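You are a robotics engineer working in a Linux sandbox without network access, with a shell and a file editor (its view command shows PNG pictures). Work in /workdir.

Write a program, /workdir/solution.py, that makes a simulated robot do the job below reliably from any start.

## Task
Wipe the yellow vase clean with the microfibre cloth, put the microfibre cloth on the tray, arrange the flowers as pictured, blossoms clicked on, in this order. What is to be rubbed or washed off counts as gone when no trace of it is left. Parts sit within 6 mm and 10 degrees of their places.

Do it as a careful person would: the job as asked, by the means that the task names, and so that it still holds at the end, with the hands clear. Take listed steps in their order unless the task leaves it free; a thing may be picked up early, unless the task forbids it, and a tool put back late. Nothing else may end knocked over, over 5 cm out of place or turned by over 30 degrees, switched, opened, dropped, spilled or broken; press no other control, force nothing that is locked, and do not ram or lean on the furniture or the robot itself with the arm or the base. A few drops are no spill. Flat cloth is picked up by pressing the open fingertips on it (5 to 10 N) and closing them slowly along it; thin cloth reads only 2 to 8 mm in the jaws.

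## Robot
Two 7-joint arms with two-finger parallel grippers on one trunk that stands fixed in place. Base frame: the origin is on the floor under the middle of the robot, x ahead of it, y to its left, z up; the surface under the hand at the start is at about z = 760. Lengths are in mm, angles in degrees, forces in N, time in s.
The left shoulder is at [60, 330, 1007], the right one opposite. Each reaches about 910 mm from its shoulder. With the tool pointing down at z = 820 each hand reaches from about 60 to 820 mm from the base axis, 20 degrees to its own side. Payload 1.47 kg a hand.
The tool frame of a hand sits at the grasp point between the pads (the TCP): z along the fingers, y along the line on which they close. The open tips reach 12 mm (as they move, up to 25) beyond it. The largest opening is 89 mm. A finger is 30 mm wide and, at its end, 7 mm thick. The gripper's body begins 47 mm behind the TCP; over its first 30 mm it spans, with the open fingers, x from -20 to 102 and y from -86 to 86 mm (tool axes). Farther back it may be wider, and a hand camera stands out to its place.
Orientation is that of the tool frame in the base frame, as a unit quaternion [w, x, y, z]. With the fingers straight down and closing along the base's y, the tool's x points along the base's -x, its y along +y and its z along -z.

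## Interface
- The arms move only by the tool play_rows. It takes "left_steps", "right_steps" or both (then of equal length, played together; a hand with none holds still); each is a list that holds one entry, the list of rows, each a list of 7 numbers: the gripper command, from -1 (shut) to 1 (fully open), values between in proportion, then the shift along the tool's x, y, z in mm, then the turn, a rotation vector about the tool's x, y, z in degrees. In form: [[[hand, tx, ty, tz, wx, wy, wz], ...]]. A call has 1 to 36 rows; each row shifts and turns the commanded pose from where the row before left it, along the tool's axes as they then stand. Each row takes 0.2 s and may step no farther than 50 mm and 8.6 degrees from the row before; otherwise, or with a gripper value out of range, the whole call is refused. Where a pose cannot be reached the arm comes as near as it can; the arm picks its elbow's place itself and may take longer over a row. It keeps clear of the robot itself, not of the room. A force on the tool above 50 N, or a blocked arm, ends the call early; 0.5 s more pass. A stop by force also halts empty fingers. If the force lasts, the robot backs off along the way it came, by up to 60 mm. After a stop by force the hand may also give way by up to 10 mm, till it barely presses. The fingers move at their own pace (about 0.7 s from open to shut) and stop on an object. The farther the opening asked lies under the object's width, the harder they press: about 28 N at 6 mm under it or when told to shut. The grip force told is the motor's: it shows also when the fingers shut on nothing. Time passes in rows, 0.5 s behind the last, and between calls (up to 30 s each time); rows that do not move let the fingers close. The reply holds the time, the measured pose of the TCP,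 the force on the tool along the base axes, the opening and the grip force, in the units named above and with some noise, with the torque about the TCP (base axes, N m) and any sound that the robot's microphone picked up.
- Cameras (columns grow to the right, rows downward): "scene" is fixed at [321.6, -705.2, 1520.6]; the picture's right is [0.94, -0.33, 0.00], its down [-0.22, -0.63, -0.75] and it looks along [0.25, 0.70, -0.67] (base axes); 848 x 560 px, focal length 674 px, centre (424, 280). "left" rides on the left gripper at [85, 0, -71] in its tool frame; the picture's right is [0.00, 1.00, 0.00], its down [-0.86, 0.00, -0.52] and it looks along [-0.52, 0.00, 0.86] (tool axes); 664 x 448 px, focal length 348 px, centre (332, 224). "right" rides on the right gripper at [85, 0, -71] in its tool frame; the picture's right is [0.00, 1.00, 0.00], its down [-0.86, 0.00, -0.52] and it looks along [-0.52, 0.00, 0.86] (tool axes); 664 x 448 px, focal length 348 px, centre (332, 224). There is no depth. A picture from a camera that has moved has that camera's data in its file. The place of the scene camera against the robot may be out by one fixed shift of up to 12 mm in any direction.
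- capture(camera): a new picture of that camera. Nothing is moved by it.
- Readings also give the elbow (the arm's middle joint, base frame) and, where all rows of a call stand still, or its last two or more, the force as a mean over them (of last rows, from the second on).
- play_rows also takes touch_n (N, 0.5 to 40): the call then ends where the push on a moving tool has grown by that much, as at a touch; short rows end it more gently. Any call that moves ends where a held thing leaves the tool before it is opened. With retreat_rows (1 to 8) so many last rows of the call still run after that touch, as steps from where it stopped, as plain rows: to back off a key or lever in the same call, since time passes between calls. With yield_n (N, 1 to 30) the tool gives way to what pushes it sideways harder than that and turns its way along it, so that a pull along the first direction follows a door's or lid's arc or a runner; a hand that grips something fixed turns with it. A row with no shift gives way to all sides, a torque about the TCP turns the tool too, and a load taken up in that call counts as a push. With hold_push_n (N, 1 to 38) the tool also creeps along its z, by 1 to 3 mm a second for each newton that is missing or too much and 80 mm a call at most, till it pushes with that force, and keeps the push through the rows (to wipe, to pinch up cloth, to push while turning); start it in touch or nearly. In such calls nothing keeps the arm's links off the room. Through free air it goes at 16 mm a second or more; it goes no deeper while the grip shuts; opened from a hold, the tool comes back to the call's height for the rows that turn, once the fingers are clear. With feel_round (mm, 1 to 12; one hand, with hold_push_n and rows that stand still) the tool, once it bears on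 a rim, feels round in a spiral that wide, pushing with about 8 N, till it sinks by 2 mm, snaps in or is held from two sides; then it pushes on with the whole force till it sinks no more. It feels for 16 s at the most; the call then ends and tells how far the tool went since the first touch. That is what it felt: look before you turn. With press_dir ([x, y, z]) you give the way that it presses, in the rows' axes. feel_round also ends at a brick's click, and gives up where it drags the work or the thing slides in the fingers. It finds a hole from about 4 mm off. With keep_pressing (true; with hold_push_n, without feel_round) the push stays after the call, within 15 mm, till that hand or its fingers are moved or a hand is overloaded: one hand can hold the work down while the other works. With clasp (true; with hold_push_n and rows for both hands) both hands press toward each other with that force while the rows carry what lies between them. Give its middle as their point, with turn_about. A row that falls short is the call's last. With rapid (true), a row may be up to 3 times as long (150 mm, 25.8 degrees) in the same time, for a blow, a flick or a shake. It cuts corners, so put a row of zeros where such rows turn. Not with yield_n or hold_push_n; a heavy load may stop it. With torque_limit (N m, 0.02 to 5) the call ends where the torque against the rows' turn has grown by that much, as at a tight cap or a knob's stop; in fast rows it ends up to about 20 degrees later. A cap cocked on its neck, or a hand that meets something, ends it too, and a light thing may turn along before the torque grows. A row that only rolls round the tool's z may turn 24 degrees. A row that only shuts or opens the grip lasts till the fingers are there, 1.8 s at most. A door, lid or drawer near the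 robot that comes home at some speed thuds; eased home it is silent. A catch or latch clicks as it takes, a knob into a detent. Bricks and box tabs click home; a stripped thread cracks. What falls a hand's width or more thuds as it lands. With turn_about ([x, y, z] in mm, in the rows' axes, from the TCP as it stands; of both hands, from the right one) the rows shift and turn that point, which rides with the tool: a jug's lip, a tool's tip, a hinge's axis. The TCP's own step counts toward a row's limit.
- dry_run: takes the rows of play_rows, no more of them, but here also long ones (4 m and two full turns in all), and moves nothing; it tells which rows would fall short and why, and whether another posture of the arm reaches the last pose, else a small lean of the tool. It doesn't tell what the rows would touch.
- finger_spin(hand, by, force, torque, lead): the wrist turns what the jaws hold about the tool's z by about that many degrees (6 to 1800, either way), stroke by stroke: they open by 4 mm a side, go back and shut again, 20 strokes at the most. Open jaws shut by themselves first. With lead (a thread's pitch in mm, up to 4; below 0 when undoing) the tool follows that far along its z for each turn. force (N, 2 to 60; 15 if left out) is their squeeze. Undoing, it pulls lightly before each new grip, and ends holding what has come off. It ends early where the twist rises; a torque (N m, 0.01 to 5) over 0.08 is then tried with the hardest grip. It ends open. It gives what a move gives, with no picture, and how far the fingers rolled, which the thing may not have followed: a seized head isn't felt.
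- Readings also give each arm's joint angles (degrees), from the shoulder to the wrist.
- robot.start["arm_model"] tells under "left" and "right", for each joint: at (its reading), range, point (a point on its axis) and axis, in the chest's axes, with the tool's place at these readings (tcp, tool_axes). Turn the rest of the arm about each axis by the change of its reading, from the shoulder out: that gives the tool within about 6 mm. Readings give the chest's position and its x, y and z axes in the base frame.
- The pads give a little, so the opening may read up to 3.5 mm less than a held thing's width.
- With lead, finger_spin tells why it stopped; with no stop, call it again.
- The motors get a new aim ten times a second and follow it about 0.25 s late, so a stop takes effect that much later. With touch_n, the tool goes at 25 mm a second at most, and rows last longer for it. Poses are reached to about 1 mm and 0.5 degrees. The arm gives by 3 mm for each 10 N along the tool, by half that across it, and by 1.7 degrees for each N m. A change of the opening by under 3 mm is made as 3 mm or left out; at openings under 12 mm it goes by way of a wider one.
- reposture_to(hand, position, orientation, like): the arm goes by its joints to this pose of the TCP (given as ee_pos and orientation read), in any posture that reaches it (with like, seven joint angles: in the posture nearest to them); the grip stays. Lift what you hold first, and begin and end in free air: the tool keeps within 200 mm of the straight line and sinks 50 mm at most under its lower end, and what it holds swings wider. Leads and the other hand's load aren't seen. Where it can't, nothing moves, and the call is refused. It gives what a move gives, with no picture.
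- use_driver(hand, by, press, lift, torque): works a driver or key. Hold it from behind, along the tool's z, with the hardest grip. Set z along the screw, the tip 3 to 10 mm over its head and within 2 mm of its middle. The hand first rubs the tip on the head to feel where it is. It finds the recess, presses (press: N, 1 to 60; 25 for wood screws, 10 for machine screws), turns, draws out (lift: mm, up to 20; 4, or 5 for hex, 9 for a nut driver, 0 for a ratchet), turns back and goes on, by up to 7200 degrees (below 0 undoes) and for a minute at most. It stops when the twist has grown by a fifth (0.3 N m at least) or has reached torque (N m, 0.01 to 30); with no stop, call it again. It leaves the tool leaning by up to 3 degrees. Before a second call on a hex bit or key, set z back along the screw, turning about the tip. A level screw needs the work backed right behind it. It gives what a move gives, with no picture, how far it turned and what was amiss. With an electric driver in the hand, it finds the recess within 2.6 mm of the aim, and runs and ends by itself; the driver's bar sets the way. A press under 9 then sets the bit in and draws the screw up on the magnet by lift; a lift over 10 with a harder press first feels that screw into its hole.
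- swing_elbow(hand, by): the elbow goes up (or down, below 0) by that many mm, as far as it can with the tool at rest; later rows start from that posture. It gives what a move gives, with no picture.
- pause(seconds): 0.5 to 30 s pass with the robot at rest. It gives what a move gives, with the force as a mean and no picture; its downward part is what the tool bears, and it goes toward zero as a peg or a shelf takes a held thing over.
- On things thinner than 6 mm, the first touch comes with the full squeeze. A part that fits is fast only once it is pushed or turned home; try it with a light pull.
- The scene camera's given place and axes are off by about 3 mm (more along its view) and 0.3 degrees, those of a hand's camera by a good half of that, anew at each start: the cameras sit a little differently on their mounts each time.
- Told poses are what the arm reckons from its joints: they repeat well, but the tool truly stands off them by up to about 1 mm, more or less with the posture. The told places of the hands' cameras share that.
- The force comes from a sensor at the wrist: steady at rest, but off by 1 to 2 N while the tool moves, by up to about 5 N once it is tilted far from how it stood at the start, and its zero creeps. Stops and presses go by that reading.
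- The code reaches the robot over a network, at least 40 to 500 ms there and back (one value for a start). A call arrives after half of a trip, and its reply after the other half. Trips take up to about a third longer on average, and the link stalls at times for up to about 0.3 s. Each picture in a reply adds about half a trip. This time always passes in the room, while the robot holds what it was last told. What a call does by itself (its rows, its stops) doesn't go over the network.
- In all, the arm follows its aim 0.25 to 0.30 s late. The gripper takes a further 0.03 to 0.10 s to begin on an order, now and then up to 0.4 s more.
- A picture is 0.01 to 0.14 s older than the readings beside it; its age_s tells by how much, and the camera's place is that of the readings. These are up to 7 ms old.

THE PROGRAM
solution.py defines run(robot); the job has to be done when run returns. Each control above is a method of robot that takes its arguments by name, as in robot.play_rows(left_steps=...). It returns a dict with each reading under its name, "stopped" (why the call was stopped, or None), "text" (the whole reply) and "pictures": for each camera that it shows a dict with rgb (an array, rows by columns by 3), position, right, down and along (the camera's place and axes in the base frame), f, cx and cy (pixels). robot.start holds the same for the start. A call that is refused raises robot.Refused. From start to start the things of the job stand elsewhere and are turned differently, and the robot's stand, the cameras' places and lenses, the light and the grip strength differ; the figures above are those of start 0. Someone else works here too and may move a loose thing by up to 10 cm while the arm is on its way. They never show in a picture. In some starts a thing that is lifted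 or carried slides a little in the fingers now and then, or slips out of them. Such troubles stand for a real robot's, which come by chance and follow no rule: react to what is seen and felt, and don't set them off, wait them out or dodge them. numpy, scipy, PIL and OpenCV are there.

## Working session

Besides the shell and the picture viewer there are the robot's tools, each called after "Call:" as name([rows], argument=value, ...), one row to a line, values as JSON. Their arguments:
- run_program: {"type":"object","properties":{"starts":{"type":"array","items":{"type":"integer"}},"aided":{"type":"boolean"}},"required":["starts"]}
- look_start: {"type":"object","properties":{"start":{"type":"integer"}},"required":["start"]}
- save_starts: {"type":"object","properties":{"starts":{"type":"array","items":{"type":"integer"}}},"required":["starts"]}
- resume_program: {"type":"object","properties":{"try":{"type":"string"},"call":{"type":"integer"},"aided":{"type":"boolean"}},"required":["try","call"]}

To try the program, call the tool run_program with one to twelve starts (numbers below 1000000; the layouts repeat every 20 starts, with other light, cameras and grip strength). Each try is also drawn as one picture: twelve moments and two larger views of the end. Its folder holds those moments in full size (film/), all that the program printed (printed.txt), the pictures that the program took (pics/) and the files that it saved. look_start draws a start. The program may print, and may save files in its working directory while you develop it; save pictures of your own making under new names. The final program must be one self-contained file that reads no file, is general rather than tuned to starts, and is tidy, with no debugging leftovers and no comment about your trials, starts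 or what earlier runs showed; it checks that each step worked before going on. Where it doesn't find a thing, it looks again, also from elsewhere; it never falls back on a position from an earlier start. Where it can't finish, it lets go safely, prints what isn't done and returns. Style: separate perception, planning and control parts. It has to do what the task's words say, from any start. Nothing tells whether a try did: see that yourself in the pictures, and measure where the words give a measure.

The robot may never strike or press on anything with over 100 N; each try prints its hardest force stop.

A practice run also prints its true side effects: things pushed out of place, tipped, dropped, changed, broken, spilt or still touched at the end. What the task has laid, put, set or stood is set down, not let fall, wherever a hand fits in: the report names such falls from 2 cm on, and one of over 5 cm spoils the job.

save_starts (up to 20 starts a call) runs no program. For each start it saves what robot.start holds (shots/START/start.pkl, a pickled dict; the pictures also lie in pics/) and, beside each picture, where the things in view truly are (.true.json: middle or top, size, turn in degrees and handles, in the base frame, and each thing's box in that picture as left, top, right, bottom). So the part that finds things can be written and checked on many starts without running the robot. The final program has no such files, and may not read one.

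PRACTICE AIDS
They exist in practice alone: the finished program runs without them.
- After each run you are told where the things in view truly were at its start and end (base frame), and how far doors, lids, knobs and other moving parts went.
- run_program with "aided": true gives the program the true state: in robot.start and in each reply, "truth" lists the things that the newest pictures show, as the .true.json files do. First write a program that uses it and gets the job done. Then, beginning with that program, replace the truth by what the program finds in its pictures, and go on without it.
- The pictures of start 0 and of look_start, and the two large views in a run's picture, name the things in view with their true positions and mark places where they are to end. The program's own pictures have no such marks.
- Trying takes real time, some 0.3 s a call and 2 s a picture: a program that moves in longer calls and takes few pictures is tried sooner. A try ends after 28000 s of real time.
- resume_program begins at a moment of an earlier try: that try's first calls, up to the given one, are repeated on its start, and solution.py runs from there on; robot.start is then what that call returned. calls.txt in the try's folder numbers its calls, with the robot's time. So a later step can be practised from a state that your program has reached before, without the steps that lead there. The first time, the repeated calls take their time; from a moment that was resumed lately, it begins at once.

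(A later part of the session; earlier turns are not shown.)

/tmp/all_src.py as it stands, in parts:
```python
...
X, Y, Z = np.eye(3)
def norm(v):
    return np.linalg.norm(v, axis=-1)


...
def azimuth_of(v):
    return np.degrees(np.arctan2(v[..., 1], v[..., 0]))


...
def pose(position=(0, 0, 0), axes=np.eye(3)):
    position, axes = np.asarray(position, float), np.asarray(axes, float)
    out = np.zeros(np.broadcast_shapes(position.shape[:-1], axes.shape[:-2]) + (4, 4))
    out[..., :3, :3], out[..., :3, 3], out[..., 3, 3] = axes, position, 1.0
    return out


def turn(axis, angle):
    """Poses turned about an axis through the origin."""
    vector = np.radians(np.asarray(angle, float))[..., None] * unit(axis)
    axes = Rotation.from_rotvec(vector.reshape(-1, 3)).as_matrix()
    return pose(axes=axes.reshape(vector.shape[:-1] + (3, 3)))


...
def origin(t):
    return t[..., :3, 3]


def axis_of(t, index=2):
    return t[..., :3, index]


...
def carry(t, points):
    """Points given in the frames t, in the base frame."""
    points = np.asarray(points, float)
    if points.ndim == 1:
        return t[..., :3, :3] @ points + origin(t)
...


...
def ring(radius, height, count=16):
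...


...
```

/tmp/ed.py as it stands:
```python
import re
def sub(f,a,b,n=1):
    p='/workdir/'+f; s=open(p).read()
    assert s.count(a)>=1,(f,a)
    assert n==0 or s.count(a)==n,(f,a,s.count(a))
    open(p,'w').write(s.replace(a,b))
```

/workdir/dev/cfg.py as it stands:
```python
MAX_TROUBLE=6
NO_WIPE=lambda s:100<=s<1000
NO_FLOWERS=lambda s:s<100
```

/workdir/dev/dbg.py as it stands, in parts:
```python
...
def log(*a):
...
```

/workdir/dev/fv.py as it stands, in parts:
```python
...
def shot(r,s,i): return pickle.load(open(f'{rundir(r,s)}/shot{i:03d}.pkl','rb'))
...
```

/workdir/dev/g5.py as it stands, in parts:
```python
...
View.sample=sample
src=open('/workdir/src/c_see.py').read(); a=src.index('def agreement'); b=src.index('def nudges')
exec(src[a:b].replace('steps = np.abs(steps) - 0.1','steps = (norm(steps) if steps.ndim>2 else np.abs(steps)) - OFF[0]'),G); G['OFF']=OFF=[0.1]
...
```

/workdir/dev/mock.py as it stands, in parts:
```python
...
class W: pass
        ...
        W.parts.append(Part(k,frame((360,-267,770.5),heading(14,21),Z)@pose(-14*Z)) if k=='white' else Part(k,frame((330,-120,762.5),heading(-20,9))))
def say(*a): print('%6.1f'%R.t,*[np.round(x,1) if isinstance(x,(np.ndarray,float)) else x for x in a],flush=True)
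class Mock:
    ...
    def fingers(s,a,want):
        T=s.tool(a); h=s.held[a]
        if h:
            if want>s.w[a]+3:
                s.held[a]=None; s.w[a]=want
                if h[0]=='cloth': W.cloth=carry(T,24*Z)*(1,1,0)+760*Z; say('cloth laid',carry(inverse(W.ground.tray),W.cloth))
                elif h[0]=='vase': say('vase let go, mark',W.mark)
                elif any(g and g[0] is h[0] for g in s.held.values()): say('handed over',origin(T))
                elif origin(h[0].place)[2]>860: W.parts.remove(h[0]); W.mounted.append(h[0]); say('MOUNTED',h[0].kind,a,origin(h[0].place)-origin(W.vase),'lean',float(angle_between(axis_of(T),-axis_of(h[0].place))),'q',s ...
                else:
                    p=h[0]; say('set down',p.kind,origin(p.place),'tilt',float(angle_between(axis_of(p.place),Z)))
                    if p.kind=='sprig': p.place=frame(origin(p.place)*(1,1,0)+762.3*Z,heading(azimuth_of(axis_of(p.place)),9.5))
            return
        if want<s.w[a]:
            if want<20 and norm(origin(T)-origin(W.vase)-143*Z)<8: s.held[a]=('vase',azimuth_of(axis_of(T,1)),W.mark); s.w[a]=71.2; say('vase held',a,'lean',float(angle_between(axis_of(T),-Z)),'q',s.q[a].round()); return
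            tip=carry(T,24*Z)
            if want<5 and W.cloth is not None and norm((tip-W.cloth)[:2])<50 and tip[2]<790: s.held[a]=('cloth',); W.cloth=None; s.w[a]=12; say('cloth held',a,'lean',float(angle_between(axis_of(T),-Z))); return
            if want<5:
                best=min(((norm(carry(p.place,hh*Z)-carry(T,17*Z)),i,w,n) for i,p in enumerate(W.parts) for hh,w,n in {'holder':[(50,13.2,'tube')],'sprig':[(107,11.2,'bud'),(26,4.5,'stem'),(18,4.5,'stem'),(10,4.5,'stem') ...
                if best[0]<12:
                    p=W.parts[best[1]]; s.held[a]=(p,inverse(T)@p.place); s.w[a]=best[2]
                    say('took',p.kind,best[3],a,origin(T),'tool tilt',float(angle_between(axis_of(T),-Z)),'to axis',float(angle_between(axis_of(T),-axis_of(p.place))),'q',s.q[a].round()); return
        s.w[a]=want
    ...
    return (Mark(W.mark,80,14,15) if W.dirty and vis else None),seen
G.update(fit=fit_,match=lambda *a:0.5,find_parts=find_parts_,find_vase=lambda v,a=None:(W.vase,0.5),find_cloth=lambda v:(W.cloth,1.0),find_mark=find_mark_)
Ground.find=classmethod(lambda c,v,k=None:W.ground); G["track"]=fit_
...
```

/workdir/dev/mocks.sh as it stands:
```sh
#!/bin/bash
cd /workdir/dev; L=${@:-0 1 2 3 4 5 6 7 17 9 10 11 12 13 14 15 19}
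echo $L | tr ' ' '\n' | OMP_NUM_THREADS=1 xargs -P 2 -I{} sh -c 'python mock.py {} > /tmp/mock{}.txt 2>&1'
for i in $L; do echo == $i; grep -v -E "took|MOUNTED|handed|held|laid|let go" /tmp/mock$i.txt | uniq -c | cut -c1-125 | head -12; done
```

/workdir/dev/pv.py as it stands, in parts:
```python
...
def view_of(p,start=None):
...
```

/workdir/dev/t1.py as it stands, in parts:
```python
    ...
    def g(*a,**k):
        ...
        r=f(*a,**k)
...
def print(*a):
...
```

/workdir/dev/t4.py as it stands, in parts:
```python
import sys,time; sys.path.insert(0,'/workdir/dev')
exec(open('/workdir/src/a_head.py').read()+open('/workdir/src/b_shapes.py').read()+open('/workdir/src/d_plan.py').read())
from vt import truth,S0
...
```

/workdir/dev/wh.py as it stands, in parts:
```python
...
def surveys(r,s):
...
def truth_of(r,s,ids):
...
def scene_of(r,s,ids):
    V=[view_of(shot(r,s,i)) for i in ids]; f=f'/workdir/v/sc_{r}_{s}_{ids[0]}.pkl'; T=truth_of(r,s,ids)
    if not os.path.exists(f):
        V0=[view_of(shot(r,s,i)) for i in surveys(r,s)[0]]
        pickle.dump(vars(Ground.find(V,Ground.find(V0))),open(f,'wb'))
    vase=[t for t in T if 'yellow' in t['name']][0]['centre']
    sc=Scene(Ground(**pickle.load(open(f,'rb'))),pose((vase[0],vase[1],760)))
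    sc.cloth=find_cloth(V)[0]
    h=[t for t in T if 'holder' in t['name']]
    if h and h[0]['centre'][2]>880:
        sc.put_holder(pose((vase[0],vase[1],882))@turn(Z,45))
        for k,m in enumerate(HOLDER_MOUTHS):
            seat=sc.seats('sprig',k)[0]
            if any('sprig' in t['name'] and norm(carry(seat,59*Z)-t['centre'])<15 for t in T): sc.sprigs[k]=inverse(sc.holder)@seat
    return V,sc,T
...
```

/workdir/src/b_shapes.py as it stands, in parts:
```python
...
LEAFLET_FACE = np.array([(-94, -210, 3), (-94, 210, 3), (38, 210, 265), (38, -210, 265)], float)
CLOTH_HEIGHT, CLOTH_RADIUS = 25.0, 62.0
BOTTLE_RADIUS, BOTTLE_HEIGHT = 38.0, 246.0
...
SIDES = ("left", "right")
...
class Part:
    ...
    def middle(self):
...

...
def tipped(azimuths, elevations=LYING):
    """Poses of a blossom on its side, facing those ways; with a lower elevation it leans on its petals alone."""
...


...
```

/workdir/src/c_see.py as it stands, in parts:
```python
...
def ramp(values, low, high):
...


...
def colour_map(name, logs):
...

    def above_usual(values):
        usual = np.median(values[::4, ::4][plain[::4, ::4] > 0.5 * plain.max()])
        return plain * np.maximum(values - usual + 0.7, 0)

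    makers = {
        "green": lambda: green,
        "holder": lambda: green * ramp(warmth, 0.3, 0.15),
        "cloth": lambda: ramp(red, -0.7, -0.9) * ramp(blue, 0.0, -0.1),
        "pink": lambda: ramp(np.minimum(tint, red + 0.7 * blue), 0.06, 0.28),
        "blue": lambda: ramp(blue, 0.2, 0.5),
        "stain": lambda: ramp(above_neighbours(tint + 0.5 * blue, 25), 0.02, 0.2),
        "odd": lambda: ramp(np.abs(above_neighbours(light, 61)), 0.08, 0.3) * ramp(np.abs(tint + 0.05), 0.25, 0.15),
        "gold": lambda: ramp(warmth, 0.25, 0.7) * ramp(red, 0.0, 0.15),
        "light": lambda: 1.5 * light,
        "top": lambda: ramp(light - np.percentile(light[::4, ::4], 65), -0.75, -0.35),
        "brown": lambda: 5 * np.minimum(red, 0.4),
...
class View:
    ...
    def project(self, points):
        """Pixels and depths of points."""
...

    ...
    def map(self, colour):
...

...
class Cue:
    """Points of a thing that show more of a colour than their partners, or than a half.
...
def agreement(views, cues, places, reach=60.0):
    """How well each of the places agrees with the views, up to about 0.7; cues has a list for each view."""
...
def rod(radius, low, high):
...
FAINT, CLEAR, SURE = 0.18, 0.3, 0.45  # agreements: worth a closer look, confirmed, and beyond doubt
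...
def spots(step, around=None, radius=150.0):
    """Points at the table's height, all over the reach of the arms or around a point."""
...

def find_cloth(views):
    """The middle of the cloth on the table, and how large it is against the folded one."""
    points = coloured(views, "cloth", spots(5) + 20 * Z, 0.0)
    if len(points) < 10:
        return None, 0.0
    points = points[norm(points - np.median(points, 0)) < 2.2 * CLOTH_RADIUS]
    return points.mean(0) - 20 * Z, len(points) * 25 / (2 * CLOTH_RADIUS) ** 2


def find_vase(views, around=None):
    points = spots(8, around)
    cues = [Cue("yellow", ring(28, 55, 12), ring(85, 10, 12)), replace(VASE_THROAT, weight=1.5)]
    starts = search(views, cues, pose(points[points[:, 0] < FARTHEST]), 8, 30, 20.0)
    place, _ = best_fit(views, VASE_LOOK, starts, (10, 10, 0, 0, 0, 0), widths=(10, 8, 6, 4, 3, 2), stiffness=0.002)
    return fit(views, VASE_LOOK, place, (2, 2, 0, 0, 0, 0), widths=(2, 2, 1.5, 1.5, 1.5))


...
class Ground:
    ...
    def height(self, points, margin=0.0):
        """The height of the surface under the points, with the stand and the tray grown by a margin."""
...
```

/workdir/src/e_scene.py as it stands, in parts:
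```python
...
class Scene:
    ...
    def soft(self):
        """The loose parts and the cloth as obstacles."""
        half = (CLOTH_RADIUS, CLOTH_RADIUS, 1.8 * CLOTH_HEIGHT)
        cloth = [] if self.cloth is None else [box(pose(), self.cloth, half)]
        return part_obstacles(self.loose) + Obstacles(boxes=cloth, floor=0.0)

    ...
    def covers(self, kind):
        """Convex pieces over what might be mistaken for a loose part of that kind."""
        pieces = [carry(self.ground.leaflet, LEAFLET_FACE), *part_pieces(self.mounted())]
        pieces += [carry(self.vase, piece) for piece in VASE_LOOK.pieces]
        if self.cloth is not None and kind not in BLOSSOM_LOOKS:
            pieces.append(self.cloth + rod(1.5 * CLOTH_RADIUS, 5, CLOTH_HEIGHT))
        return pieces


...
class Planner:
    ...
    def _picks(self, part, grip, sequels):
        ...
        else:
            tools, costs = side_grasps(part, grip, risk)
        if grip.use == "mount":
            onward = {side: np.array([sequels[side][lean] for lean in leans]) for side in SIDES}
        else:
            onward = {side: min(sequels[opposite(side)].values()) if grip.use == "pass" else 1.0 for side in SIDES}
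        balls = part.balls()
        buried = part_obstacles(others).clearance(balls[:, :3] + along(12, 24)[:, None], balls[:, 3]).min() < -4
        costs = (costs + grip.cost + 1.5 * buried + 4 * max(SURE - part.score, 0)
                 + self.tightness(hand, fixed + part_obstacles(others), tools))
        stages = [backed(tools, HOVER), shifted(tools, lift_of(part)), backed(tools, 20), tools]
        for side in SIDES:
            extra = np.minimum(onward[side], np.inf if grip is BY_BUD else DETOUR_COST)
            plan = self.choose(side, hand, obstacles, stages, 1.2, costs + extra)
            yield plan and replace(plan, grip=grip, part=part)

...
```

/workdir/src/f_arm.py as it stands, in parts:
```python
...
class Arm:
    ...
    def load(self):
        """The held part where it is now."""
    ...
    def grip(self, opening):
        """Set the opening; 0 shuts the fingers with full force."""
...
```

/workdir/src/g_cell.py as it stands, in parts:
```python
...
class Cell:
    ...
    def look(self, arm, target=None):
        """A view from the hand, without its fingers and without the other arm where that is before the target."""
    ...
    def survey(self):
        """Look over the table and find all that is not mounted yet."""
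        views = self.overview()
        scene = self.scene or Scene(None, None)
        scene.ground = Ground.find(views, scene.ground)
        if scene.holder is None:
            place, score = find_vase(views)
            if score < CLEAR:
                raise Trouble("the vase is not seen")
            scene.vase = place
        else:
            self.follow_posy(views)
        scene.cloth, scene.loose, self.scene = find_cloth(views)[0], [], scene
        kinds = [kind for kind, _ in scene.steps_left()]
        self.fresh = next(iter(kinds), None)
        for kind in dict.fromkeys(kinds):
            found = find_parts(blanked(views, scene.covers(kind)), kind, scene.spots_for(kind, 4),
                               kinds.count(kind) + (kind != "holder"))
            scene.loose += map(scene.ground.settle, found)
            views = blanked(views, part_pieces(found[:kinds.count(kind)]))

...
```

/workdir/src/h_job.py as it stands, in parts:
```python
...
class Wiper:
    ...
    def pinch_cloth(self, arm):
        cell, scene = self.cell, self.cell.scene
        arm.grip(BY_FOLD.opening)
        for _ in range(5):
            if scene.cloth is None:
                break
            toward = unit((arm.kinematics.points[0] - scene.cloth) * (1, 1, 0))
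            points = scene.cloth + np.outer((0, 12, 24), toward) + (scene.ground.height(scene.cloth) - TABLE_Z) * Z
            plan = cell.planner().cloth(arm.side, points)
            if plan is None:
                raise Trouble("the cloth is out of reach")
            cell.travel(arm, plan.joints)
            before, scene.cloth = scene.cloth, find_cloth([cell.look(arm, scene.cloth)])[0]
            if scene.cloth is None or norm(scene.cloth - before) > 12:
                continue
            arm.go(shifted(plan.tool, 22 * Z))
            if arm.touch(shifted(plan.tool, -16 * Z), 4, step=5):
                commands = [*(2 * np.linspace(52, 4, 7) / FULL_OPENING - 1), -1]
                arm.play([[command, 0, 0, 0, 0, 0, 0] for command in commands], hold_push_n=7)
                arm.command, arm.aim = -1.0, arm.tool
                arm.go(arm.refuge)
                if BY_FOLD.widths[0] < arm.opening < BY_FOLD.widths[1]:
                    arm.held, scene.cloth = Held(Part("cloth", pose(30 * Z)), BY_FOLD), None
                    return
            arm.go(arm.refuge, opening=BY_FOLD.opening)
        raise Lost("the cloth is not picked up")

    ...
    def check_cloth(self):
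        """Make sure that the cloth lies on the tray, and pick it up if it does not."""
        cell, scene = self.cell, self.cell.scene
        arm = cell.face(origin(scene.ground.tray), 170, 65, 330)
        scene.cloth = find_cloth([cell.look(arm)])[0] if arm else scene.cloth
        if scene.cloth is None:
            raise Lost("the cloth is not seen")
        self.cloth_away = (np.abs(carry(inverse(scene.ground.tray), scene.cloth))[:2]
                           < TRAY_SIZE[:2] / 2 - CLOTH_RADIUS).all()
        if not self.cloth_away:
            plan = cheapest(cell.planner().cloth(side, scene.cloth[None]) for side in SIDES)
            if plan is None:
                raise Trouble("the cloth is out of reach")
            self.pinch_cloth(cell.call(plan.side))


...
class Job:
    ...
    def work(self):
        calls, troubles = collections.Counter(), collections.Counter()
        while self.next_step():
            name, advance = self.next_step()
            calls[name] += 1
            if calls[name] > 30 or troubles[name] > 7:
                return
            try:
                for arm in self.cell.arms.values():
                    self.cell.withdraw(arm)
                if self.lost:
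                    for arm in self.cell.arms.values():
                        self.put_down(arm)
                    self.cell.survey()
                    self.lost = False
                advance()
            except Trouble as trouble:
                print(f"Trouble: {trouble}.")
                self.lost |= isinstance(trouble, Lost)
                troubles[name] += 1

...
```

View /workdir/v/m1.png

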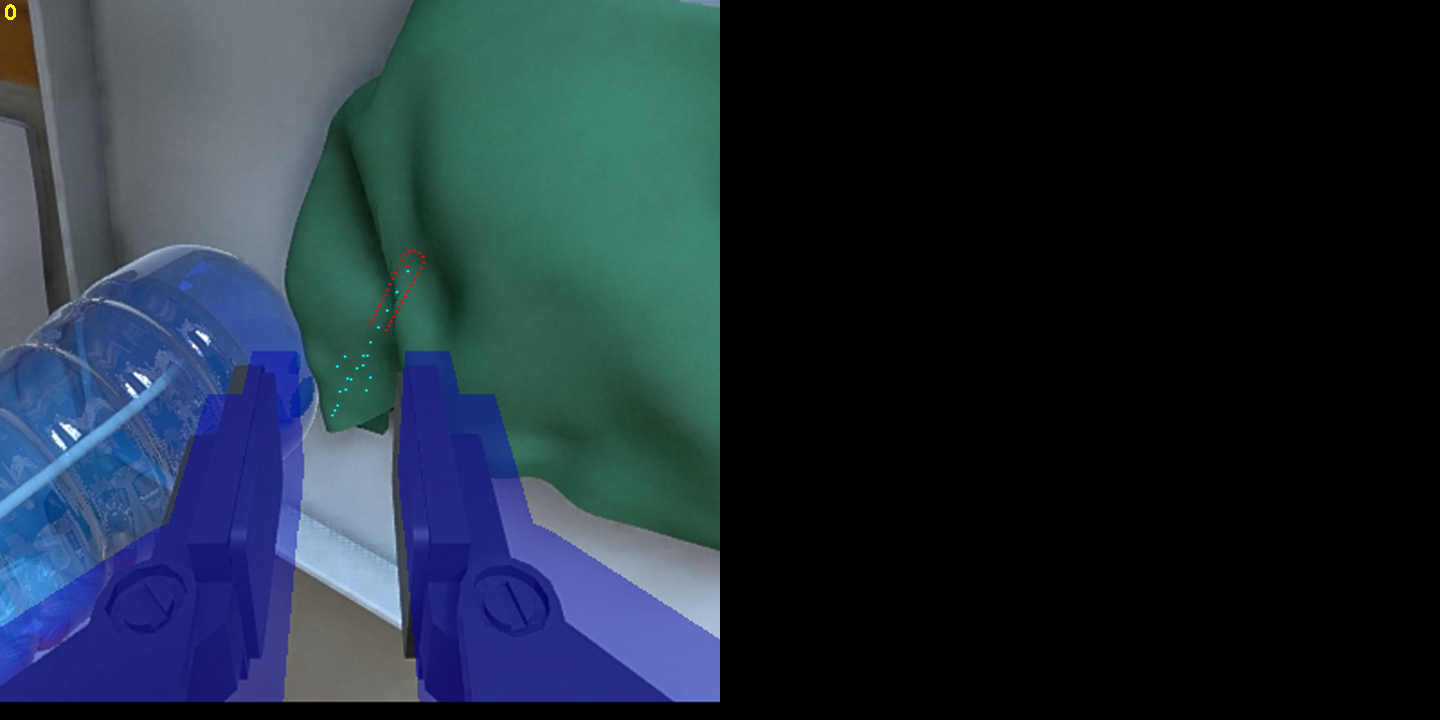

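View /workdir/v/m.png

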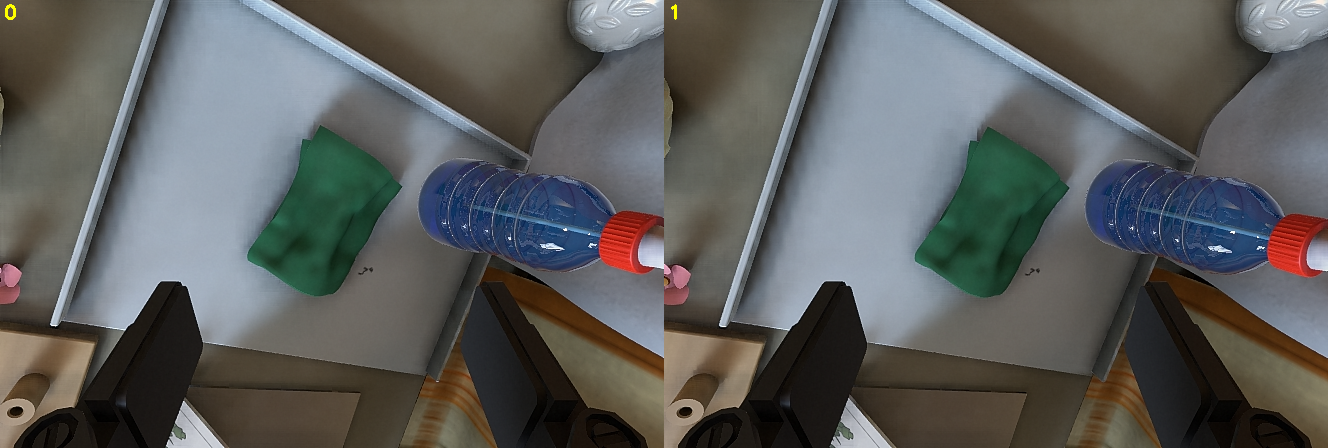

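```bash
cd /workdir/dev; cat > cc.py <<'E'
from fv import *
for d in sorted(glob.glob('/workdir/runs/02[12]_start*')+glob.glob('/workdir/runs/019_start*')):
  for cam in SIDES:
    C=[];S=[];H=[]
    for f in sorted(glob.glob(d+'/shot*.pkl'))[:40]:
        p=pickle.load(open(f,'rb'))
        if p['cam']!=cam: continue
        v=view_of(p); L=v.layers[0]; g=v.map('green')>0.8
        for t in p['truth'] or []:
            for n,out,r in (('cloth',C,30),('sprig',S,22),('holder',H,30)):
                if n in t['name'] and 'centre' in t and t['centre'][2]<830:
                    u,dep=v.project(np.array(t['centre'],float)); m=np.zeros(g.shape,np.uint8)
                    if dep<50: continue
                    cv2.circle(m,tuple(u.astype(int).tolist()),int(r*v.focal/dep),1,-1); m=(m>0)&(v.hidden==0)&g
                    out+=list(np.stack([L[m][:,0]-L[m][:,1],L[m][:,2]-L[m][:,1]],1)[::3])
    def q(A):
        if len(A)<30: return ' '*35
        A=np.array(A); w=0.5*A[:,0]-0.85*A[:,1]
        return 'r %5.2f %5.2f %5.2f w %5.2f %5.2f %5.2f'%(*np.percentile(A[:,0],(3,50,97)),*np.percentile(w,(3,50,97)))
    print(d[-4:],cam[0],'C',q(C),'|S',q(S),'|H',q(H),flush=True)
E
python cc.py
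```

```text
t108 l C r -1.03 -0.99 -0.95 w -0.27 -0.25 -0.23 |S r -0.49 -0.29 -0.20 w  0.18  0.44  0.67 |H r -0.78 -0.54 -0.35 w -0.11  0.01  0.18
t108 r C r -1.02 -0.98 -0.95 w -0.27 -0.26 -0.24 |S r -0.46 -0.33 -0.19 w  0.19  0.38  0.60 |H r -0.77 -0.53 -0.36 w -0.11 -0.00  0.16
t116 l C r -1.04 -1.01 -0.98 w -0.27 -0.25 -0.23 |S r -0.64 -0.38 -0.22 w  0.10  0.33  0.61 |H r -0.85 -0.61 -0.37 w -0.17 -0.02  0.14
t116 r C r -1.04 -1.02 -0.99 w -0.27 -0.26 -0.24 |S r -0.50 -0.36 -0.24 w  0.10  0.31  0.54 |H r -0.86 -0.56 -0.40 w -0.17 -0.05  0.11
t118 l C r -0.98 -0.95 -0.94 w -0.24 -0.22 -0.21 |S r -0.46 -0.25 -0.18 w  0.15  0.42  0.64 |H r -0.66 -0.48 -0.32 w -0.12  0.11  0.22
t118 r C r -1.00 -0.97 -0.93 w -0.28 -0.26 -0.25 |S r -0.47 -0.25 -0.19 w  0.17  0.47  0.61 |H r -0.73 -0.52 -0.35 w -0.12  0.06  0.20
t141 l C r -0.99 -0.95 -0.92 w -0.23 -0.21 -0.19 |S r -0.49 -0.31 -0.18 w  0.15  0.39  0.64 |H r -0.73 -0.50 -0.36 w -0.19  0.09  0.23
t141 r C r -0.99 -0.94 -0.90 w -0.21 -0.18 -0.16 |S r -0.52 -0.28 -0.16 w  0.15  0.46  0.71 |H r -0.79 -0.55 -0.37 w -0.11  0.01  0.16
t142 l C r -1.08 -1.00 -0.93 w -0.28 -0.23 -0.20 |S r -0.54 -0.34 -0.17 w  0.07  0.40  0.70 |H r -0.83 -0.58 -0.35 w -0.15  0.00  0.19
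t142 r C r -1.03 -0.94 -0.88 w -0.21 -0.17 -0.14 |S r -0.50 -0.33 -0.19 w  0.20  0.38  0.59 |H r -0.74 -0.48 -0.32 w -0.08  0.08  0.20
t143 l C r -1.03 -0.98 -0.94 w -0.30 -0.27 -0.25 |S r -0.52 -0.38 -0.23 w  0.08  0.31  0.59 |H r -0.73 -0.50 -0.36 w -0.18  0.07  0.18
t143 r C r -1.04 -1.00 -0.97 w -0.29 -0.26 -0.24 |S r -0.55 -0.38 -0.23 w  0.09  0.34  0.58 |H r -0.81 -0.54 -0.37 w -0.18 -0.02  0.13
t149 l C r -1.15 -1.11 -1.07 w -0.39 -0.36 -0.34 |S r -0.59 -0.43 -0.32 w -0.04  0.17  0.50 |H r -0.81 -0.51 -0.36 w -0.20 -0.01  0.10
t149 r C r -1.08 -1.03 -0.99 w -0.32 -0.30 -0.28 |S r -0.50 -0.38 -0.27 w  0.08  0.26  0.47 |H r -0.93 -0.58 -0.39 w -0.18 -0.03  0.14
t150 l C r -1.08 -1.00 -0.94 w -0.29 -0.25 -0.22 |S r -0.63 -0.40 -0.23 w  0.01  0.29  0.59 |H r -0.74 -0.47 -0.33 w -0.10  0.08  0.25
t150 r C r -1.03 -1.01 -0.99 w -0.27 -0.25 -0.24 |S r -0.52 -0.36 -0.22 w  0.08  0.33  0.56 |H r -0.78 -0.54 -0.37 w -0.15 -0.00  0.15
t152 l C r -1.02 -0.99 -0.97 w -0.28 -0.26 -0.24 |S r -0.52 -0.32 -0.21 w  0.09  0.37  0.68 |H                                    
t152 r C r -1.03 -1.00 -0.98 w -0.27 -0.25 -0.24 |S r -0.64 -0.43 -0.24 w  0.05  0.32  0.54 |H r -0.81 -0.56 -0.37 w -0.17  0.00  0.15
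t134 l C r -1.02 -0.99 -0.96 w -0.28 -0.26 -0.25 |S r -0.63 -0.34 -0.19 w  0.05  0.36  0.65 |H r -0.80 -0.58 -0.37 w -0.16 -0.02  0.16
t134 r C r -1.00 -0.97 -0.95 w -0.26 -0.24 -0.23 |S r -0.51 -0.35 -0.21 w  0.17  0.36  0.54 |H r -0.78 -0.51 -0.36 w -0.12  0.02  0.19
t136 l C r -1.04 -1.01 -0.99 w -0.29 -0.27 -0.26 |S r -0.58 -0.37 -0.21 w  0.06  0.31  0.64 |H r -0.86 -0.63 -0.39 w -0.20 -0.05  0.12
t136 r C r -0.99 -0.97 -0.95 w -0.24 -0.23 -0.22 |S r -0.44 -0.32 -0.18 w  0.13  0.35  0.64 |H r -0.79 -0.51 -0.36 w -0.13  0.01  0.14
t138 l C r -1.02 -0.99 -0.96 w -0.24 -0.23 -0.21 |S r -0.51 -0.28 -0.18 w  0.19  0.46  0.67 |H r -0.72 -0.50 -0.34 w -0.16  0.10  0.24
t138 r C r -1.07 -1.01 -0.95 w -0.30 -0.27 -0.23 |S r -0.59 -0.36 -0.18 w  0.11  0.35  0.66 |H r -0.79 -0.50 -0.35 w -0.16  0.01  0.21
t161 l C r -1.02 -0.97 -0.94 w -0.24 -0.21 -0.19 |S r -0.55 -0.32 -0.19 w  0.12  0.40  0.68 |H r -0.82 -0.58 -0.35 w -0.14  0.00  0.19
t161 r C r -1.04 -1.00 -0.95 w -0.25 -0.23 -0.20 |S r -0.59 -0.37 -0.22 w  0.03  0.37  0.63 |H r -0.87 -0.58 -0.38 w -0.16 -0.02  0.15
t162 l C r -1.10 -1.03 -0.98 w -0.31 -0.27 -0.25 |S r -0.57 -0.38 -0.21 w  0.04  0.35  0.62 |H r -0.84 -0.61 -0.39 w -0.17 -0.04  0.13
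t162 r C r -1.02 -0.99 -0.96 w -0.29 -0.26 -0.24 |S r -0.56 -0.38 -0.24 w  0.13  0.34  0.54 |H r -0.82 -0.55 -0.38 w -0.14 -0.01  0.12
t163 l C r -1.02 -0.97 -0.94 w -0.23 -0.20 -0.18 |S r -0.54 -0.37 -0.23 w  0.09  0.37  0.68 |H r -0.69 -0.49 -0.35 w -0.18  0.12  0.24
t163 r C r -1.05 -0.99 -0.94 w -0.27 -0.24 -0.21 |S r -0.58 -0.39 -0.23 w  0.07  0.35  0.61 |H r -0.84 -0.55 -0.36 w -0.18 -0.00  0.17
t169 l C r -1.07 -1.00 -0.95 w -0.27 -0.23 -0.21 |S r -0.57 -0.35 -0.23 w  0.05  0.38  0.66 |H r -0.84 -0.56 -0.34 w -0.15  0.01  0.18
t169 r C r -1.00 -0.97 -0.95 w -0.23 -0.22 -0.20 |S r -0.44 -0.34 -0.20 w  0.17  0.39  0.72 |H r -0.73 -0.48 -0.33 w -0.08  0.07  0.18
t172 l C r -1.07 -1.00 -0.95 w -0.27 -0.24 -0.21 |S r -0.47 -0.29 -0.19 w  0.17  0.41  0.70 |H                                    
t172 r C r -1.03 -1.00 -0.98 w -0.25 -0.24 -0.23 |S r -0.63 -0.40 -0.23 w  0.08  0.36  0.67 |H r -0.80 -0.55 -0.36 w -0.13  0.01  0.16
1001 l C r -1.02 -0.85 -0.72 w -0.26 -0.23 -0.13 |S r -0.60 -0.34 -0.19 w -0.06  0.35  0.63 |H r -0.70 -0.48 -0.30 w -0.25  0.06  0.26
1001 r C r -1.03 -0.98 -0.72 w -0.26 -0.23 -0.15 |S r -0.51 -0.33 -0.20 w  0.11  0.39  0.67 |H r -0.82 -0.58 -0.38 w -0.14 -0.02  0.14
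1003 l C r -1.01 -0.99 -0.96 w -0.29 -0.27 -0.26 |S r -0.56 -0.34 -0.22 w  0.12  0.34  0.59 |H r -0.68 -0.49 -0.35 w -0.11  0.09  0.21
1003 r C r -1.04 -0.78 -0.62 w -0.29 -0.21  0.00 |S r -0.56 -0.36 -0.22 w  0.01  0.34  0.62 |H r -0.72 -0.48 -0.35 w -0.14  0.04  0.18
1004 l C r -1.10 -1.02 -0.89 w -0.32 -0.25 -0.06 |S r -0.51 -0.28 -0.20 w  0.15  0.48  0.72 |H r -0.69 -0.49 -0.35 w -0.08  0.11  0.24
1004 r C r -1.09 -0.97 -0.68 w -0.34 -0.23 -0.05 |S r -0.48 -0.32 -0.20 w  0.21  0.39  0.64 |H r -0.72 -0.48 -0.35 w -0.23  0.02  0.20
1006 l C r -1.02 -0.95 -0.69 w -0.25 -0.22 -0.11 |S r -0.52 -0.32 -0.18 w  0.14  0.42  0.66 |H r -0.71 -0.45 -0.29 w -0.23  0.09  0.24
1006 r C r -1.04 -0.79 -0.70 w -0.24 -0.16 -0.10 |S r -0.63 -0.33 -0.21 w  0.11  0.38  0.63 |H r -0.81 -0.55 -0.37 w -0.13 -0.01  0.19
1007 l C r -1.04 -0.91 -0.73 w -0.29 -0.25 -0.14 |S r -0.52 -0.37 -0.25 w  0.05  0.34  0.55 |H r -0.82 -0.60 -0.37 w -0.17 -0.03  0.16
1007 r C r -1.08 -1.03 -0.73 w -0.32 -0.28 -0.13 |S r -0.56 -0.36 -0.23 w  0.06  0.33  0.55 |H r -0.81 -0.54 -0.38 w -0.15 -0.02  0.13
1009 l C r -1.09 -1.04 -0.80 w -0.36 -0.33 -0.24 |S r -0.60 -0.41 -0.31 w -0.02  0.23  0.48 |H r -0.86 -0.61 -0.40 w -0.23 -0.09  0.08
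1009 r C r -0.98 -0.73 -0.66 w -0.21 -0.12 -0.06 |S r -0.43 -0.29 -0.19 w  0.24  0.41  0.69 |H r -0.70 -0.48 -0.33 w -0.05  0.06  0.20
1011 l C r -1.04 -0.97 -0.70 w -0.26 -0.22  0.01 |S r -0.54 -0.28 -0.18 w  0.05  0.42  0.70 |H r -0.76 -0.50 -0.34 w -0.12  0.05  0.22
1011 r C r -1.06 -1.02 -0.97 w -0.25 -0.23 -0.20 |S r -0.55 -0.31 -0.19 w  0.13  0.43  0.70 |H r -0.82 -0.55 -0.35 w -0.12  0.04  0.19
1014 l C r -0.98 -0.93 -0.89 w -0.22 -0.20 -0.18 |S r -0.57 -0.32 -0.17 w  0.05  0.41  0.69 |H r -0.74 -0.53 -0.34 w -0.10  0.05  0.21
1014 r C r -1.09 -1.01 -0.66 w -0.29 -0.24  0.04 |S r -0.60 -0.34 -0.23 w  0.13  0.38  0.66 |H r -0.78 -0.51 -0.35 w -0.19  0.02  0.17
```

```bash
cd /workdir/dev; cat > cc2.py <<'E'
from fv import *
for d in sorted(glob.glob('/workdir/runs/022_start*')+glob.glob('/workdir/runs/01[4-8]_start??')+glob.glob('/workdir/runs/020_start*')):
    out=[]
    for f in sorted(glob.glob(d+'/shot*.pkl'))[:60]:
        p=pickle.load(open(f,'rb'))
        for t in p['truth'] or []:
            if 'cloth' in t['name'] and t['centre'][2]<830:
                v=view_of(p); L=v.layers[0]; g=v.map('green')>0.8
                u,dep=v.project(np.array(t['centre'],float)); m=np.zeros(g.shape,np.uint8)
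                if dep<50: continue
                cv2.circle(m,tuple(u.astype(int).tolist()),int(30*v.focal/dep),1,-1); m=(m>0)&(v.hidden==0)&g
                if m.sum()>200: out.append('%s%.2f'%(p['cam'][0],-np.median(L[m][:,0]-L[m][:,1])))
                c=np.array(t['corners'])[:,:2]-t['centre'][:2]; ext=norm(c).max()
    print(d[14:],open(d+'/log.txt').read().count('RUB'),' '.join(out[:2]+['..']+out[-9:]),'ext %.0f'%ext,flush=True)
E
python cc2.py
```

```text
Traceback (most recent call last):
  File "/workdir/dev/cc2.py", line 14, in <module>
    print(d[14:],open(d+'/log.txt').read().count('RUB'),' '.join(out[:2]+['..']+out[-9:]),'ext %.0f'%ext,flush=True)
                                                                                                     ^^^
NameError: name 'ext' is not defined. Did you mean: 'next'?
```

```bash
cd /workdir/dev; sed -i 's/    out=\[\]$/    out=[]; ext=0/' cc2.py; python cc2.py
```

```text
014_start16 0 .. ext 0
015_start16 0 .. ext 0
016_start20 0 .. ext 0
016_start24 0 .. ext 0
016_start25 0 .. ext 0
016_start26 0 .. ext 0
016_start29 0 .. ext 0
016_start30 0 .. ext 0
016_start31 0 .. ext 0
016_start32 0 .. ext 0
016_start33 0 .. ext 0
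016_start34 0 .. ext 0
016_start35 0 .. ext 0
016_start39 0 .. ext 0
018_start46 1 l0.98 l0.97 .. l0.98 l0.97 r0.99 r1.02 r1.01 r1.03 l0.98 r0.80 r0.76 ext 83
018_start57 1 l1.01 l1.02 .. r0.99 r1.00 l1.03 r1.05 r1.02 r1.03 l1.02 r0.72 r0.72 ext 92
020_start209 0 l0.99 l0.99 .. l0.99 l0.99 l0.97 l1.00 r1.00 ext 86
022_start1001 1 l0.98 l0.99 .. l0.79 l0.79 r0.77 l0.78 l0.79 l0.78 l0.78 l0.79 l0.79 ext 88
022_start1003 1 l0.98 l0.99 .. r0.74 r0.75 r0.78 r0.77 r0.77 r0.75 r0.76 r0.78 r0.76 ext 97
022_start1004 2 l0.99 l1.01 .. l1.01 r1.02 r0.97 l1.07 r1.04 r1.03 l1.05 r0.75 r0.73 ext 84
022_start1006 1 l0.97 l0.96 .. r0.76 r0.78 r0.78 r0.76 r0.80 r0.77 r0.77 r0.75 r0.77 ext 79
022_start1007 2 l1.00 l1.00 .. r0.87 r0.90 l0.85 l0.88 l0.75 r0.78 l0.80 l0.80 r0.82 ext 72
022_start1009 1 l1.06 l1.06 .. l0.84 l0.85 r0.71 r0.70 l0.89 l0.90 l0.83 l0.83 l0.83 ext 78
022_start1011 1 l0.99 l1.00 .. r1.03 r1.03 r1.02 l0.99 l0.82 l0.81 l0.84 l0.85 l0.87 ext 79
022_start1014 1 l0.93 l0.95 .. l0.95 r1.01 r1.05 r1.04 r1.06 l0.93 r0.76 r0.73 l0.69 ext 89
```

```bash
cd /workdir; python - <<'E'
exec(open('/tmp/ed.py').read())
sub('src/c_see.py','"cloth": lambda: ramp(red, -0.7, -0.9) * ramp(blue, 0.0, -0.1),','"cloth": lambda: green * ramp(red, -0.45, -0.6) * ramp(warmth, 0.12, 0.02),')
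s=open('/workdir/src/c_see.py').read()
a=s.index('def find_cloth'); b=s.index('def find_vase')
s=s[:a]+'''def find_cloth(views):
    """The middle of the cloth on the table, or None; the holder has a like colour but is smaller."""
    points = spots(5)
    shown = agreement(views, [[Cue("cloth", 20 * Z[None])]] * len(views), pose(points), 20.0) > 0
    patches = ndimage.label(ndimage.binary_opening(shown.reshape(len(np.unique(points[:, 0])), -1), iterations=4))[0]
    sizes = np.bincount(patches.ravel(), minlength=2)[1:]
    return points[patches.ravel() == 1 + sizes.argmax()].mean(0) if 25 * sizes.max() > CLOTH_RADIUS ** 2 else None


'''+s[b:]
open('/workdir/src/c_see.py','w').write(s)
sub('src/g_cell.py','find_cloth(views)[0]','find_cloth(views)')
sub('src/h_job.py','find_cloth([cell.look(arm, scene.cloth)])[0]','find_cloth([cell.look(arm, scene.cloth)])')
sub('src/h_job.py','find_cloth([cell.look(arm)])[0]','find_cloth([cell.look(arm)])')
sub('src/e_scene.py','pieces.append(self.cloth + rod(1.5 * CLOTH_RADIUS, 5, CLOTH_HEIGHT))','pieces.append(self.cloth + np.vstack([ring(1.8 * CLOTH_RADIUS, 10), ring(1.3 * CLOTH_RADIUS, CLOTH_HEIGHT)]))')
sub('src/e_scene.py','half = (CLOTH_RADIUS, CLOTH_RADIUS, 1.8 * CLOTH_HEIGHT)','half = (CLOTH_RADIUS, CLOTH_RADIUS, CLOTH_HEIGHT)')
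sub('src/b_shapes.py','CLOTH_HEIGHT, CLOTH_RADIUS = 25.0, 62.0','CLOTH_HEIGHT, CLOTH_RADIUS = 45.0, 62.0')
sub('src/e_scene.py','''        costs = (costs + grip.cost + 1.5 * buried + 4 * max(SURE - part.score, 0)
''','''        missed = sum(norm(origin(miss) - part.middle()) < 70 for miss in self.scene.misses)
        costs = (costs + grip.cost + 1.5 * buried + missed + 4 * max(SURE - part.score, 0)
''')
sub('dev/mock.py','find_cloth=lambda v:(W.cloth,1.0)','find_cloth=lambda v:W.cloth,has_slid=lambda *a:False')
sub('dev/wh.py','find_cloth(V)[0]','find_cloth(V)')
E
grep -n CLOTH_HEIGHT src/*.py | cut -c1-60; cd dev; cat > cc3.py <<'E'
from wh import *
for d in sorted(glob.glob('/workdir/runs/022_start*')+glob.glob('/workdir/runs/018_start*')):
    r,s=d.split('/')[-1].split('_start'); groups=surveys(r,s); mode=None
    for l in open(d+'/log.txt'):
        w=l.split()
        if len(w)>2 and w[2].isupper() and w[2][0]!='#': mode=w[2]
        if len(w)>3 and w[3]=='shot' and mode in('PINCH_CLOTH','CHECK_CLOTH'): groups.append([int(w[4])]); mode=None
    out=[]
    for ids in groups:
        c=find_cloth([view_of(shot(r,s,i)) for i in ids]); t=[t for t in truth_of(r,s,ids) if 'cloth' in t['name']]
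        out.append('%d:%s'%(len(ids),None if c is None else (c-t[0]['centre'])[:2].round().astype(int).tolist()))
    print(r,s,*out,flush=True)
E
python cc3.py
```

```text
src/b_shapes.py:36:CLOTH_HEIGHT, CLOTH_RADIUS = 45.0, 62.0
src/e_scene.py:99:        half = (CLOTH_RADIUS, CLOTH_RADIUS
src/e_scene.py:118:            pieces.append(self.cloth + np
018 120 8:[-5, 1]
018 122 8:[-4, -1]
018 125 8:[-3, -2] 8:[-4, 1] 8:[-6, -2]
018 131 8:[1, -2]
018 46 8:[-4, 0] 1:[-2, -1] 1:[5, 2]
018 57 8:[-2, 0] 1:[-2, 3] 1:[6, 8]
022 1001 8:[-4, 0] 8:[-1, -5] 8:[-1, -4] 8:[-1, -7] 1:[-4, 1] 1:[0, -3] 1:[-2, -4]
022 1003 8:[-2, 4] 8:[0, 4] 8:[0, 5] 1:[1, 6] 1:[0, 1]
022 1004 8:[-4, 3] 1:[-7, 0] 1:[-5, 2] 1:[-5, -6] 1:[-5, -5]
022 1006 8:[-6, 2] 8:[-4, 0] 8:[-4, 0] 1:[-6, -1] 1:[-2, -4] 1:[0, -7]
022 1007 8:[-2, 1] 8:[-1, 0] 8:[0, 5] 8:[-2, 1] 1:[-5, 2] 1:[-4, -8] 1:[-2, 0]
022 1009 8:[-2, -2] 8:[-1, -1] 8:[0, 2] 7:[0, 1] 8:[0, 0] 1:[-1, -2] 1:[-2, 0] 1:[-2, 0] 1:[-2, 1]
022 1011 8:[-1, -1] 1:[-1, 0] 1:[1, -5] 1:[-2, -13]
022 1014 8:[-3, 1] 8:[1, 3] 1:[-2, 1] 1:[-3, 4] 1:[-2, 4]
```

```bash
cd /workdir; grep -n -B7 -A1 "does not arrive" runs/022_start1004/log.txt | cut -c1-190; grep -v "#" runs/022_start1001/log.txt | grep -E -B4 "PRINT" | cut -c1-150
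```

```text
49- 108.0   355    #REFUSED reposture_to it found no way there; nothing moved
50- 110.9   379    #42 repo r [201.5, 23.1, 1042.0] F [1.4, 0.6, 2.5] w 12.8 q [92, -14, 8, 135, -57, 87, -146]   
51- 110.9   384    #REFUSED reposture_to it found no way there; nothing moved
52- 110.9   388    #REFUSED reposture_to it found no way there; nothing moved
53- 110.9   392    #REFUSED reposture_to it found no way there; nothing moved
54- 113.6   407    #43 play r [182.6, 23.4, 1029.2] F [1.3, 0.6, 1.6] w 12.8 q [93, -12, 10, 135, -55, 88, -143]   
55- 114.8   421    #44 play r [182.9, 23.4, 1029.5] F [1.7, 0.5, 1.8] w 12.8 q [93, -13, 10, 135, -55, 88, -143]   
56: 114.8   421 PRINT Trouble: the right hand does not arrive.
57- 117.2   446    #45 play r [199.2, 23.5, 1041.8] F [1.4, 0.3, 2.2] w 12.8 q [92, -14, 9, 135, -57, 87, -146]   
 566.9  1768   touch -> True 11.72 
 578.7  1790   fit25 find_planted BUD_LOOK 4@76 0.66 d [-0.5, -0.8, -0.3] [2.2, 4.0, -2.5] err [ 0.1 -1.7 -0.3] tilt 23/23
 578.7  1790 PICK sprig 1
 578.7  1791   pick -> l stem22 c2.6 [676, 302, 824] t0 a116
 592.7  1813 PRINT Trouble: the sprig is not where it was seen.
--
 622.2  1864   fit26 near Pholder 8@87 0.58 d [-0.8, 0.8, 0.5] [-0.8, 0.8, 0.5] err [-1.3 -0.9  1.7] tilt 0/0
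 622.2  1880   survey -> sp 0.45 sp 0.45 sp 0.40 sp 0.25 wh 0.46 wh 0.26 pi 0.48 pi 0.42 pi 0.38 pi 0.35
 622.2  1880 PICK sprig 1
 622.2  1880   pick -> l bud30 c1.3 [692, 295, 890] t11 a0
 655.3  1923 PRINT Trouble: the sprig is not where it was seen.
--
1169.9  2972   press -> 15 [594.8, 93.7, 1018.1] snap
1179.6  2994   fit59 find_crowned Ppink 3@188 0.67 d [0.0, -3.6, -3.1] [0.1, -4.5, -3.4] err [ 0.4 -0.4 -0.3] tilt 22/23
1179.6  2994 PICK pink 2
1179.6  2995   pick -> none
1179.6  2995 PRINT Trouble: no pink blossom is seen within reach.
--
1214.3  3068   pick -> l sides50 c10.1 [552, 35, 790] t20 a80
1241.4  3114   relocate -> fit62 pink 0.41 [556.  32. 771.] err [-2.7 -1.1  0.5] tilt 68/68
1241.4  3115   pick -> l sides50 c9.2 [547, 37, 790] t20 a77
1249.1  3125   touch -> False 0.66 snap
1252.2  3131 PRINT Trouble: the left hand shut to 10.5 mm on the pink blossom's sides.
--
1414.2  3462   fit74 find_crowned Ppink 4@228 0.61 d [-3.3, -3.0, -1.4] [-4.1, -3.7, -1.7] err [0.6 3.7 3.4] tilt 23/23
1414.2  3462   fit75 find_crowned Ppink 4@228 0.67 d [2.8, -1.3, -1.5] [3.4, -1.6, -1.8] err [2.5 2.2 1.3] tilt 22/23
1414.2  3463   fit76 find_crowned Ppink 4@228 0.71 d [0.7, 5.9, -3.0] [0.9, 7.4, -3.4] err [-0.5  3.4  0.7] tilt 23/23
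1414.2  3463 CHECK_CLOTH
1435.3  3494 PRINT Done.
```

```bash
cd /workdir; python - <<'E'
exec(open('/tmp/ed.py').read())
sub('dev/mock.py',"[(22,32,'petals'),(17,32,'petals')]","[(22,32,'petals'),(17,32,'petals'),(-3,12,'foot')]")
sub('dev/mock.py',"def say(*a):","""if os.environ.get('UP'):
    for p in [p for p in W.parts if p.kind=='white']+[p for p in W.parts if p.kind=='pink'][:2]:
        m=p.middle(); p.place=pose((m[0],m[1],W.ground.height(m)+24))@turn(X,180)
def say(*a):""")
sub('dev/mock.py',"""                    if p.kind=='sprig': p.place=""","""                    if p.kind in('pink','white') and axis_of(p.place)[2]<0.8: p.place=pose(carry(p.place,14*Z)*(1,1,0)+760*Z)@tipped(azimuth_of(axis_of(p.place)))
                    if p.kind=='sprig': p.place=""")
sub('src/h_job.py','calls[name] > 30 or troubles[name] > 7','calls[name] > 45 or troubles[name] > 12')
sub('src/g_cell.py','kinds.count(kind) + (kind != "holder"))','kinds.count(kind) + {"holder": 0, "white": 2}.get(kind, 1))')
E
sed -i 's/MAX_TROUBLE=6/MAX_TROUBLE=12/' dev/cfg.py; time UP=1 dev/mocks.sh 0 3 7 9; grep -E "foot|set down|sides" /tmp/mock0.txt | cut -c1-150
```

```text
== 0
      1  578.5 set down white [400.  245.8 781.3] tilt 100.0
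      1  609.4 set down white [400.1 219.6 761.4] tilt 0.0
      1  770.8 set down pink [454.2 220.2 780.6] tilt 100.0
      1  811.8 set down pink [399.7 219.8 761.2] tilt 0.0
      1  892.2 set down pink [406.9  47.7 780.7] tilt 100.0
      1  921.2 set down pink [399.8 219.7 761.1] tilt 0.0
      1 Done.
      1  997.6 END layout 0 mounted 11 dirty False calls 553 pics 226 cpu 60.0 {'path': (105, 3.6, 0.3), 'view': (18, 1.5, 0.
== 3
      1  638.6 set down white [493.6 139.6 778.9] tilt 100.0
      1  672.7 set down white [399.8 259.9 761.2] tilt 0.0
      1  745.3 set down pink [399.8 140.4 761.3] tilt 0.0
      1  827.7 set down pink [413.6 180.1 780.6] tilt 100.0
      1  868.8 set down pink [399.8 220.1 761.2] tilt 0.0
      1  951.7 set down pink [452.8 220.3 768. ] tilt 69.0
      1  984.9 set down pink [399.8 220.1 761.2] tilt 0.0
      1 1061.2 set down pink [367.2 111.6 781.6] tilt 100.0
      1 1100.4 set down pink [480.2 139.6 761.1] tilt 0.0
      1 Done.
      1 1180.1 END layout 3 mounted 11 dirty False calls 653 pics 245 cpu 82.2 {'path': (124, 5.7, 0.2), 'view': (18, 1.5, 0.
== 7
      1 adding sprig
      1  512.3 set down sprig [345.1 261.  764.9] tilt 80.0
      1  645.7 set down white [413.8 260.3 780.9] tilt 100.0
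      1  685.2 set down white [360.1 259.8 761.2] tilt 0.0
      1  686.4    TIGHT PATH
      1  853.3 set down pink [327.2  47.8 781.5] tilt 100.0
      1  895.0 set down pink [359.7 260.1 761.2] tilt 0.0
      1  896.2    TIGHT PATH
      1  973.8 set down pink [413.9 260.  780.5] tilt 100.0
      1 1016.1 set down pink [360.1 259.8 761.2] tilt 0.0
      1 1018.3    TIGHT PATH
      1 Done.
== 9
      1 adding white
      1  626.8 set down white [413.6 300.  781.2] tilt 100.0
      1  649.7 set down white [413.1 299.7 768. ] tilt 69.0
      1  670.7 set down white [413.1 299.7 768. ] tilt 69.0
      1  691.9 set down white [413.1 299.7 768. ] tilt 69.0
      1  713.1 set down white [413.1 299.7 768. ] tilt 69.0
      1  734.1 set down white [413.1 299.7 768. ] tilt 69.0
      1  755.2 set down white [413.1 299.7 768. ] tilt 69.0
      1  776.2 set down white [413.1 299.7 768. ] tilt 69.0
      1  797.2 set down white [413.1 299.7 768. ] tilt 69.0
      1  818.4 set down white [413.1 299.7 768. ] tilt 69.0
      1  839.6 set down white [413.1 299.7 768. ] tilt 69.0
 568.6 took white foot right [351.2 -57.1 798.3] tool tilt 50.0 to axis 130.0 q [ 68.  29.  -6. 115. -32.  77. 152.]
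 578.5 set down white [400.  245.8 781.3] tilt 100.0
 609.4 set down white [400.1 219.6 761.4] tilt 0.0
 758.3 took pink foot left [ 414.2 -271.2  798.3] tool tilt 50.0 to axis 130.0 q [ 71.  46. -11. 110.   4. -24.   8.]
 770.8 set down pink [454.2 220.2 780.6] tilt 100.0
 811.8 set down pink [399.7 219.8 761.2] tilt 0.0
 879.7 took pink foot right [445.8 101.7 798.3] tool tilt 50.0 to axis 130.0 q [ 42.  34.   2. 136. -12. -40.   2.]
 892.2 set down pink [406.9  47.7 780.7] tilt 100.0
 921.2 set down pink [399.8 219.7 761.1] tilt 0.0
real	3m21.841s
user	5m24.660s
sys	0m6.807s
```

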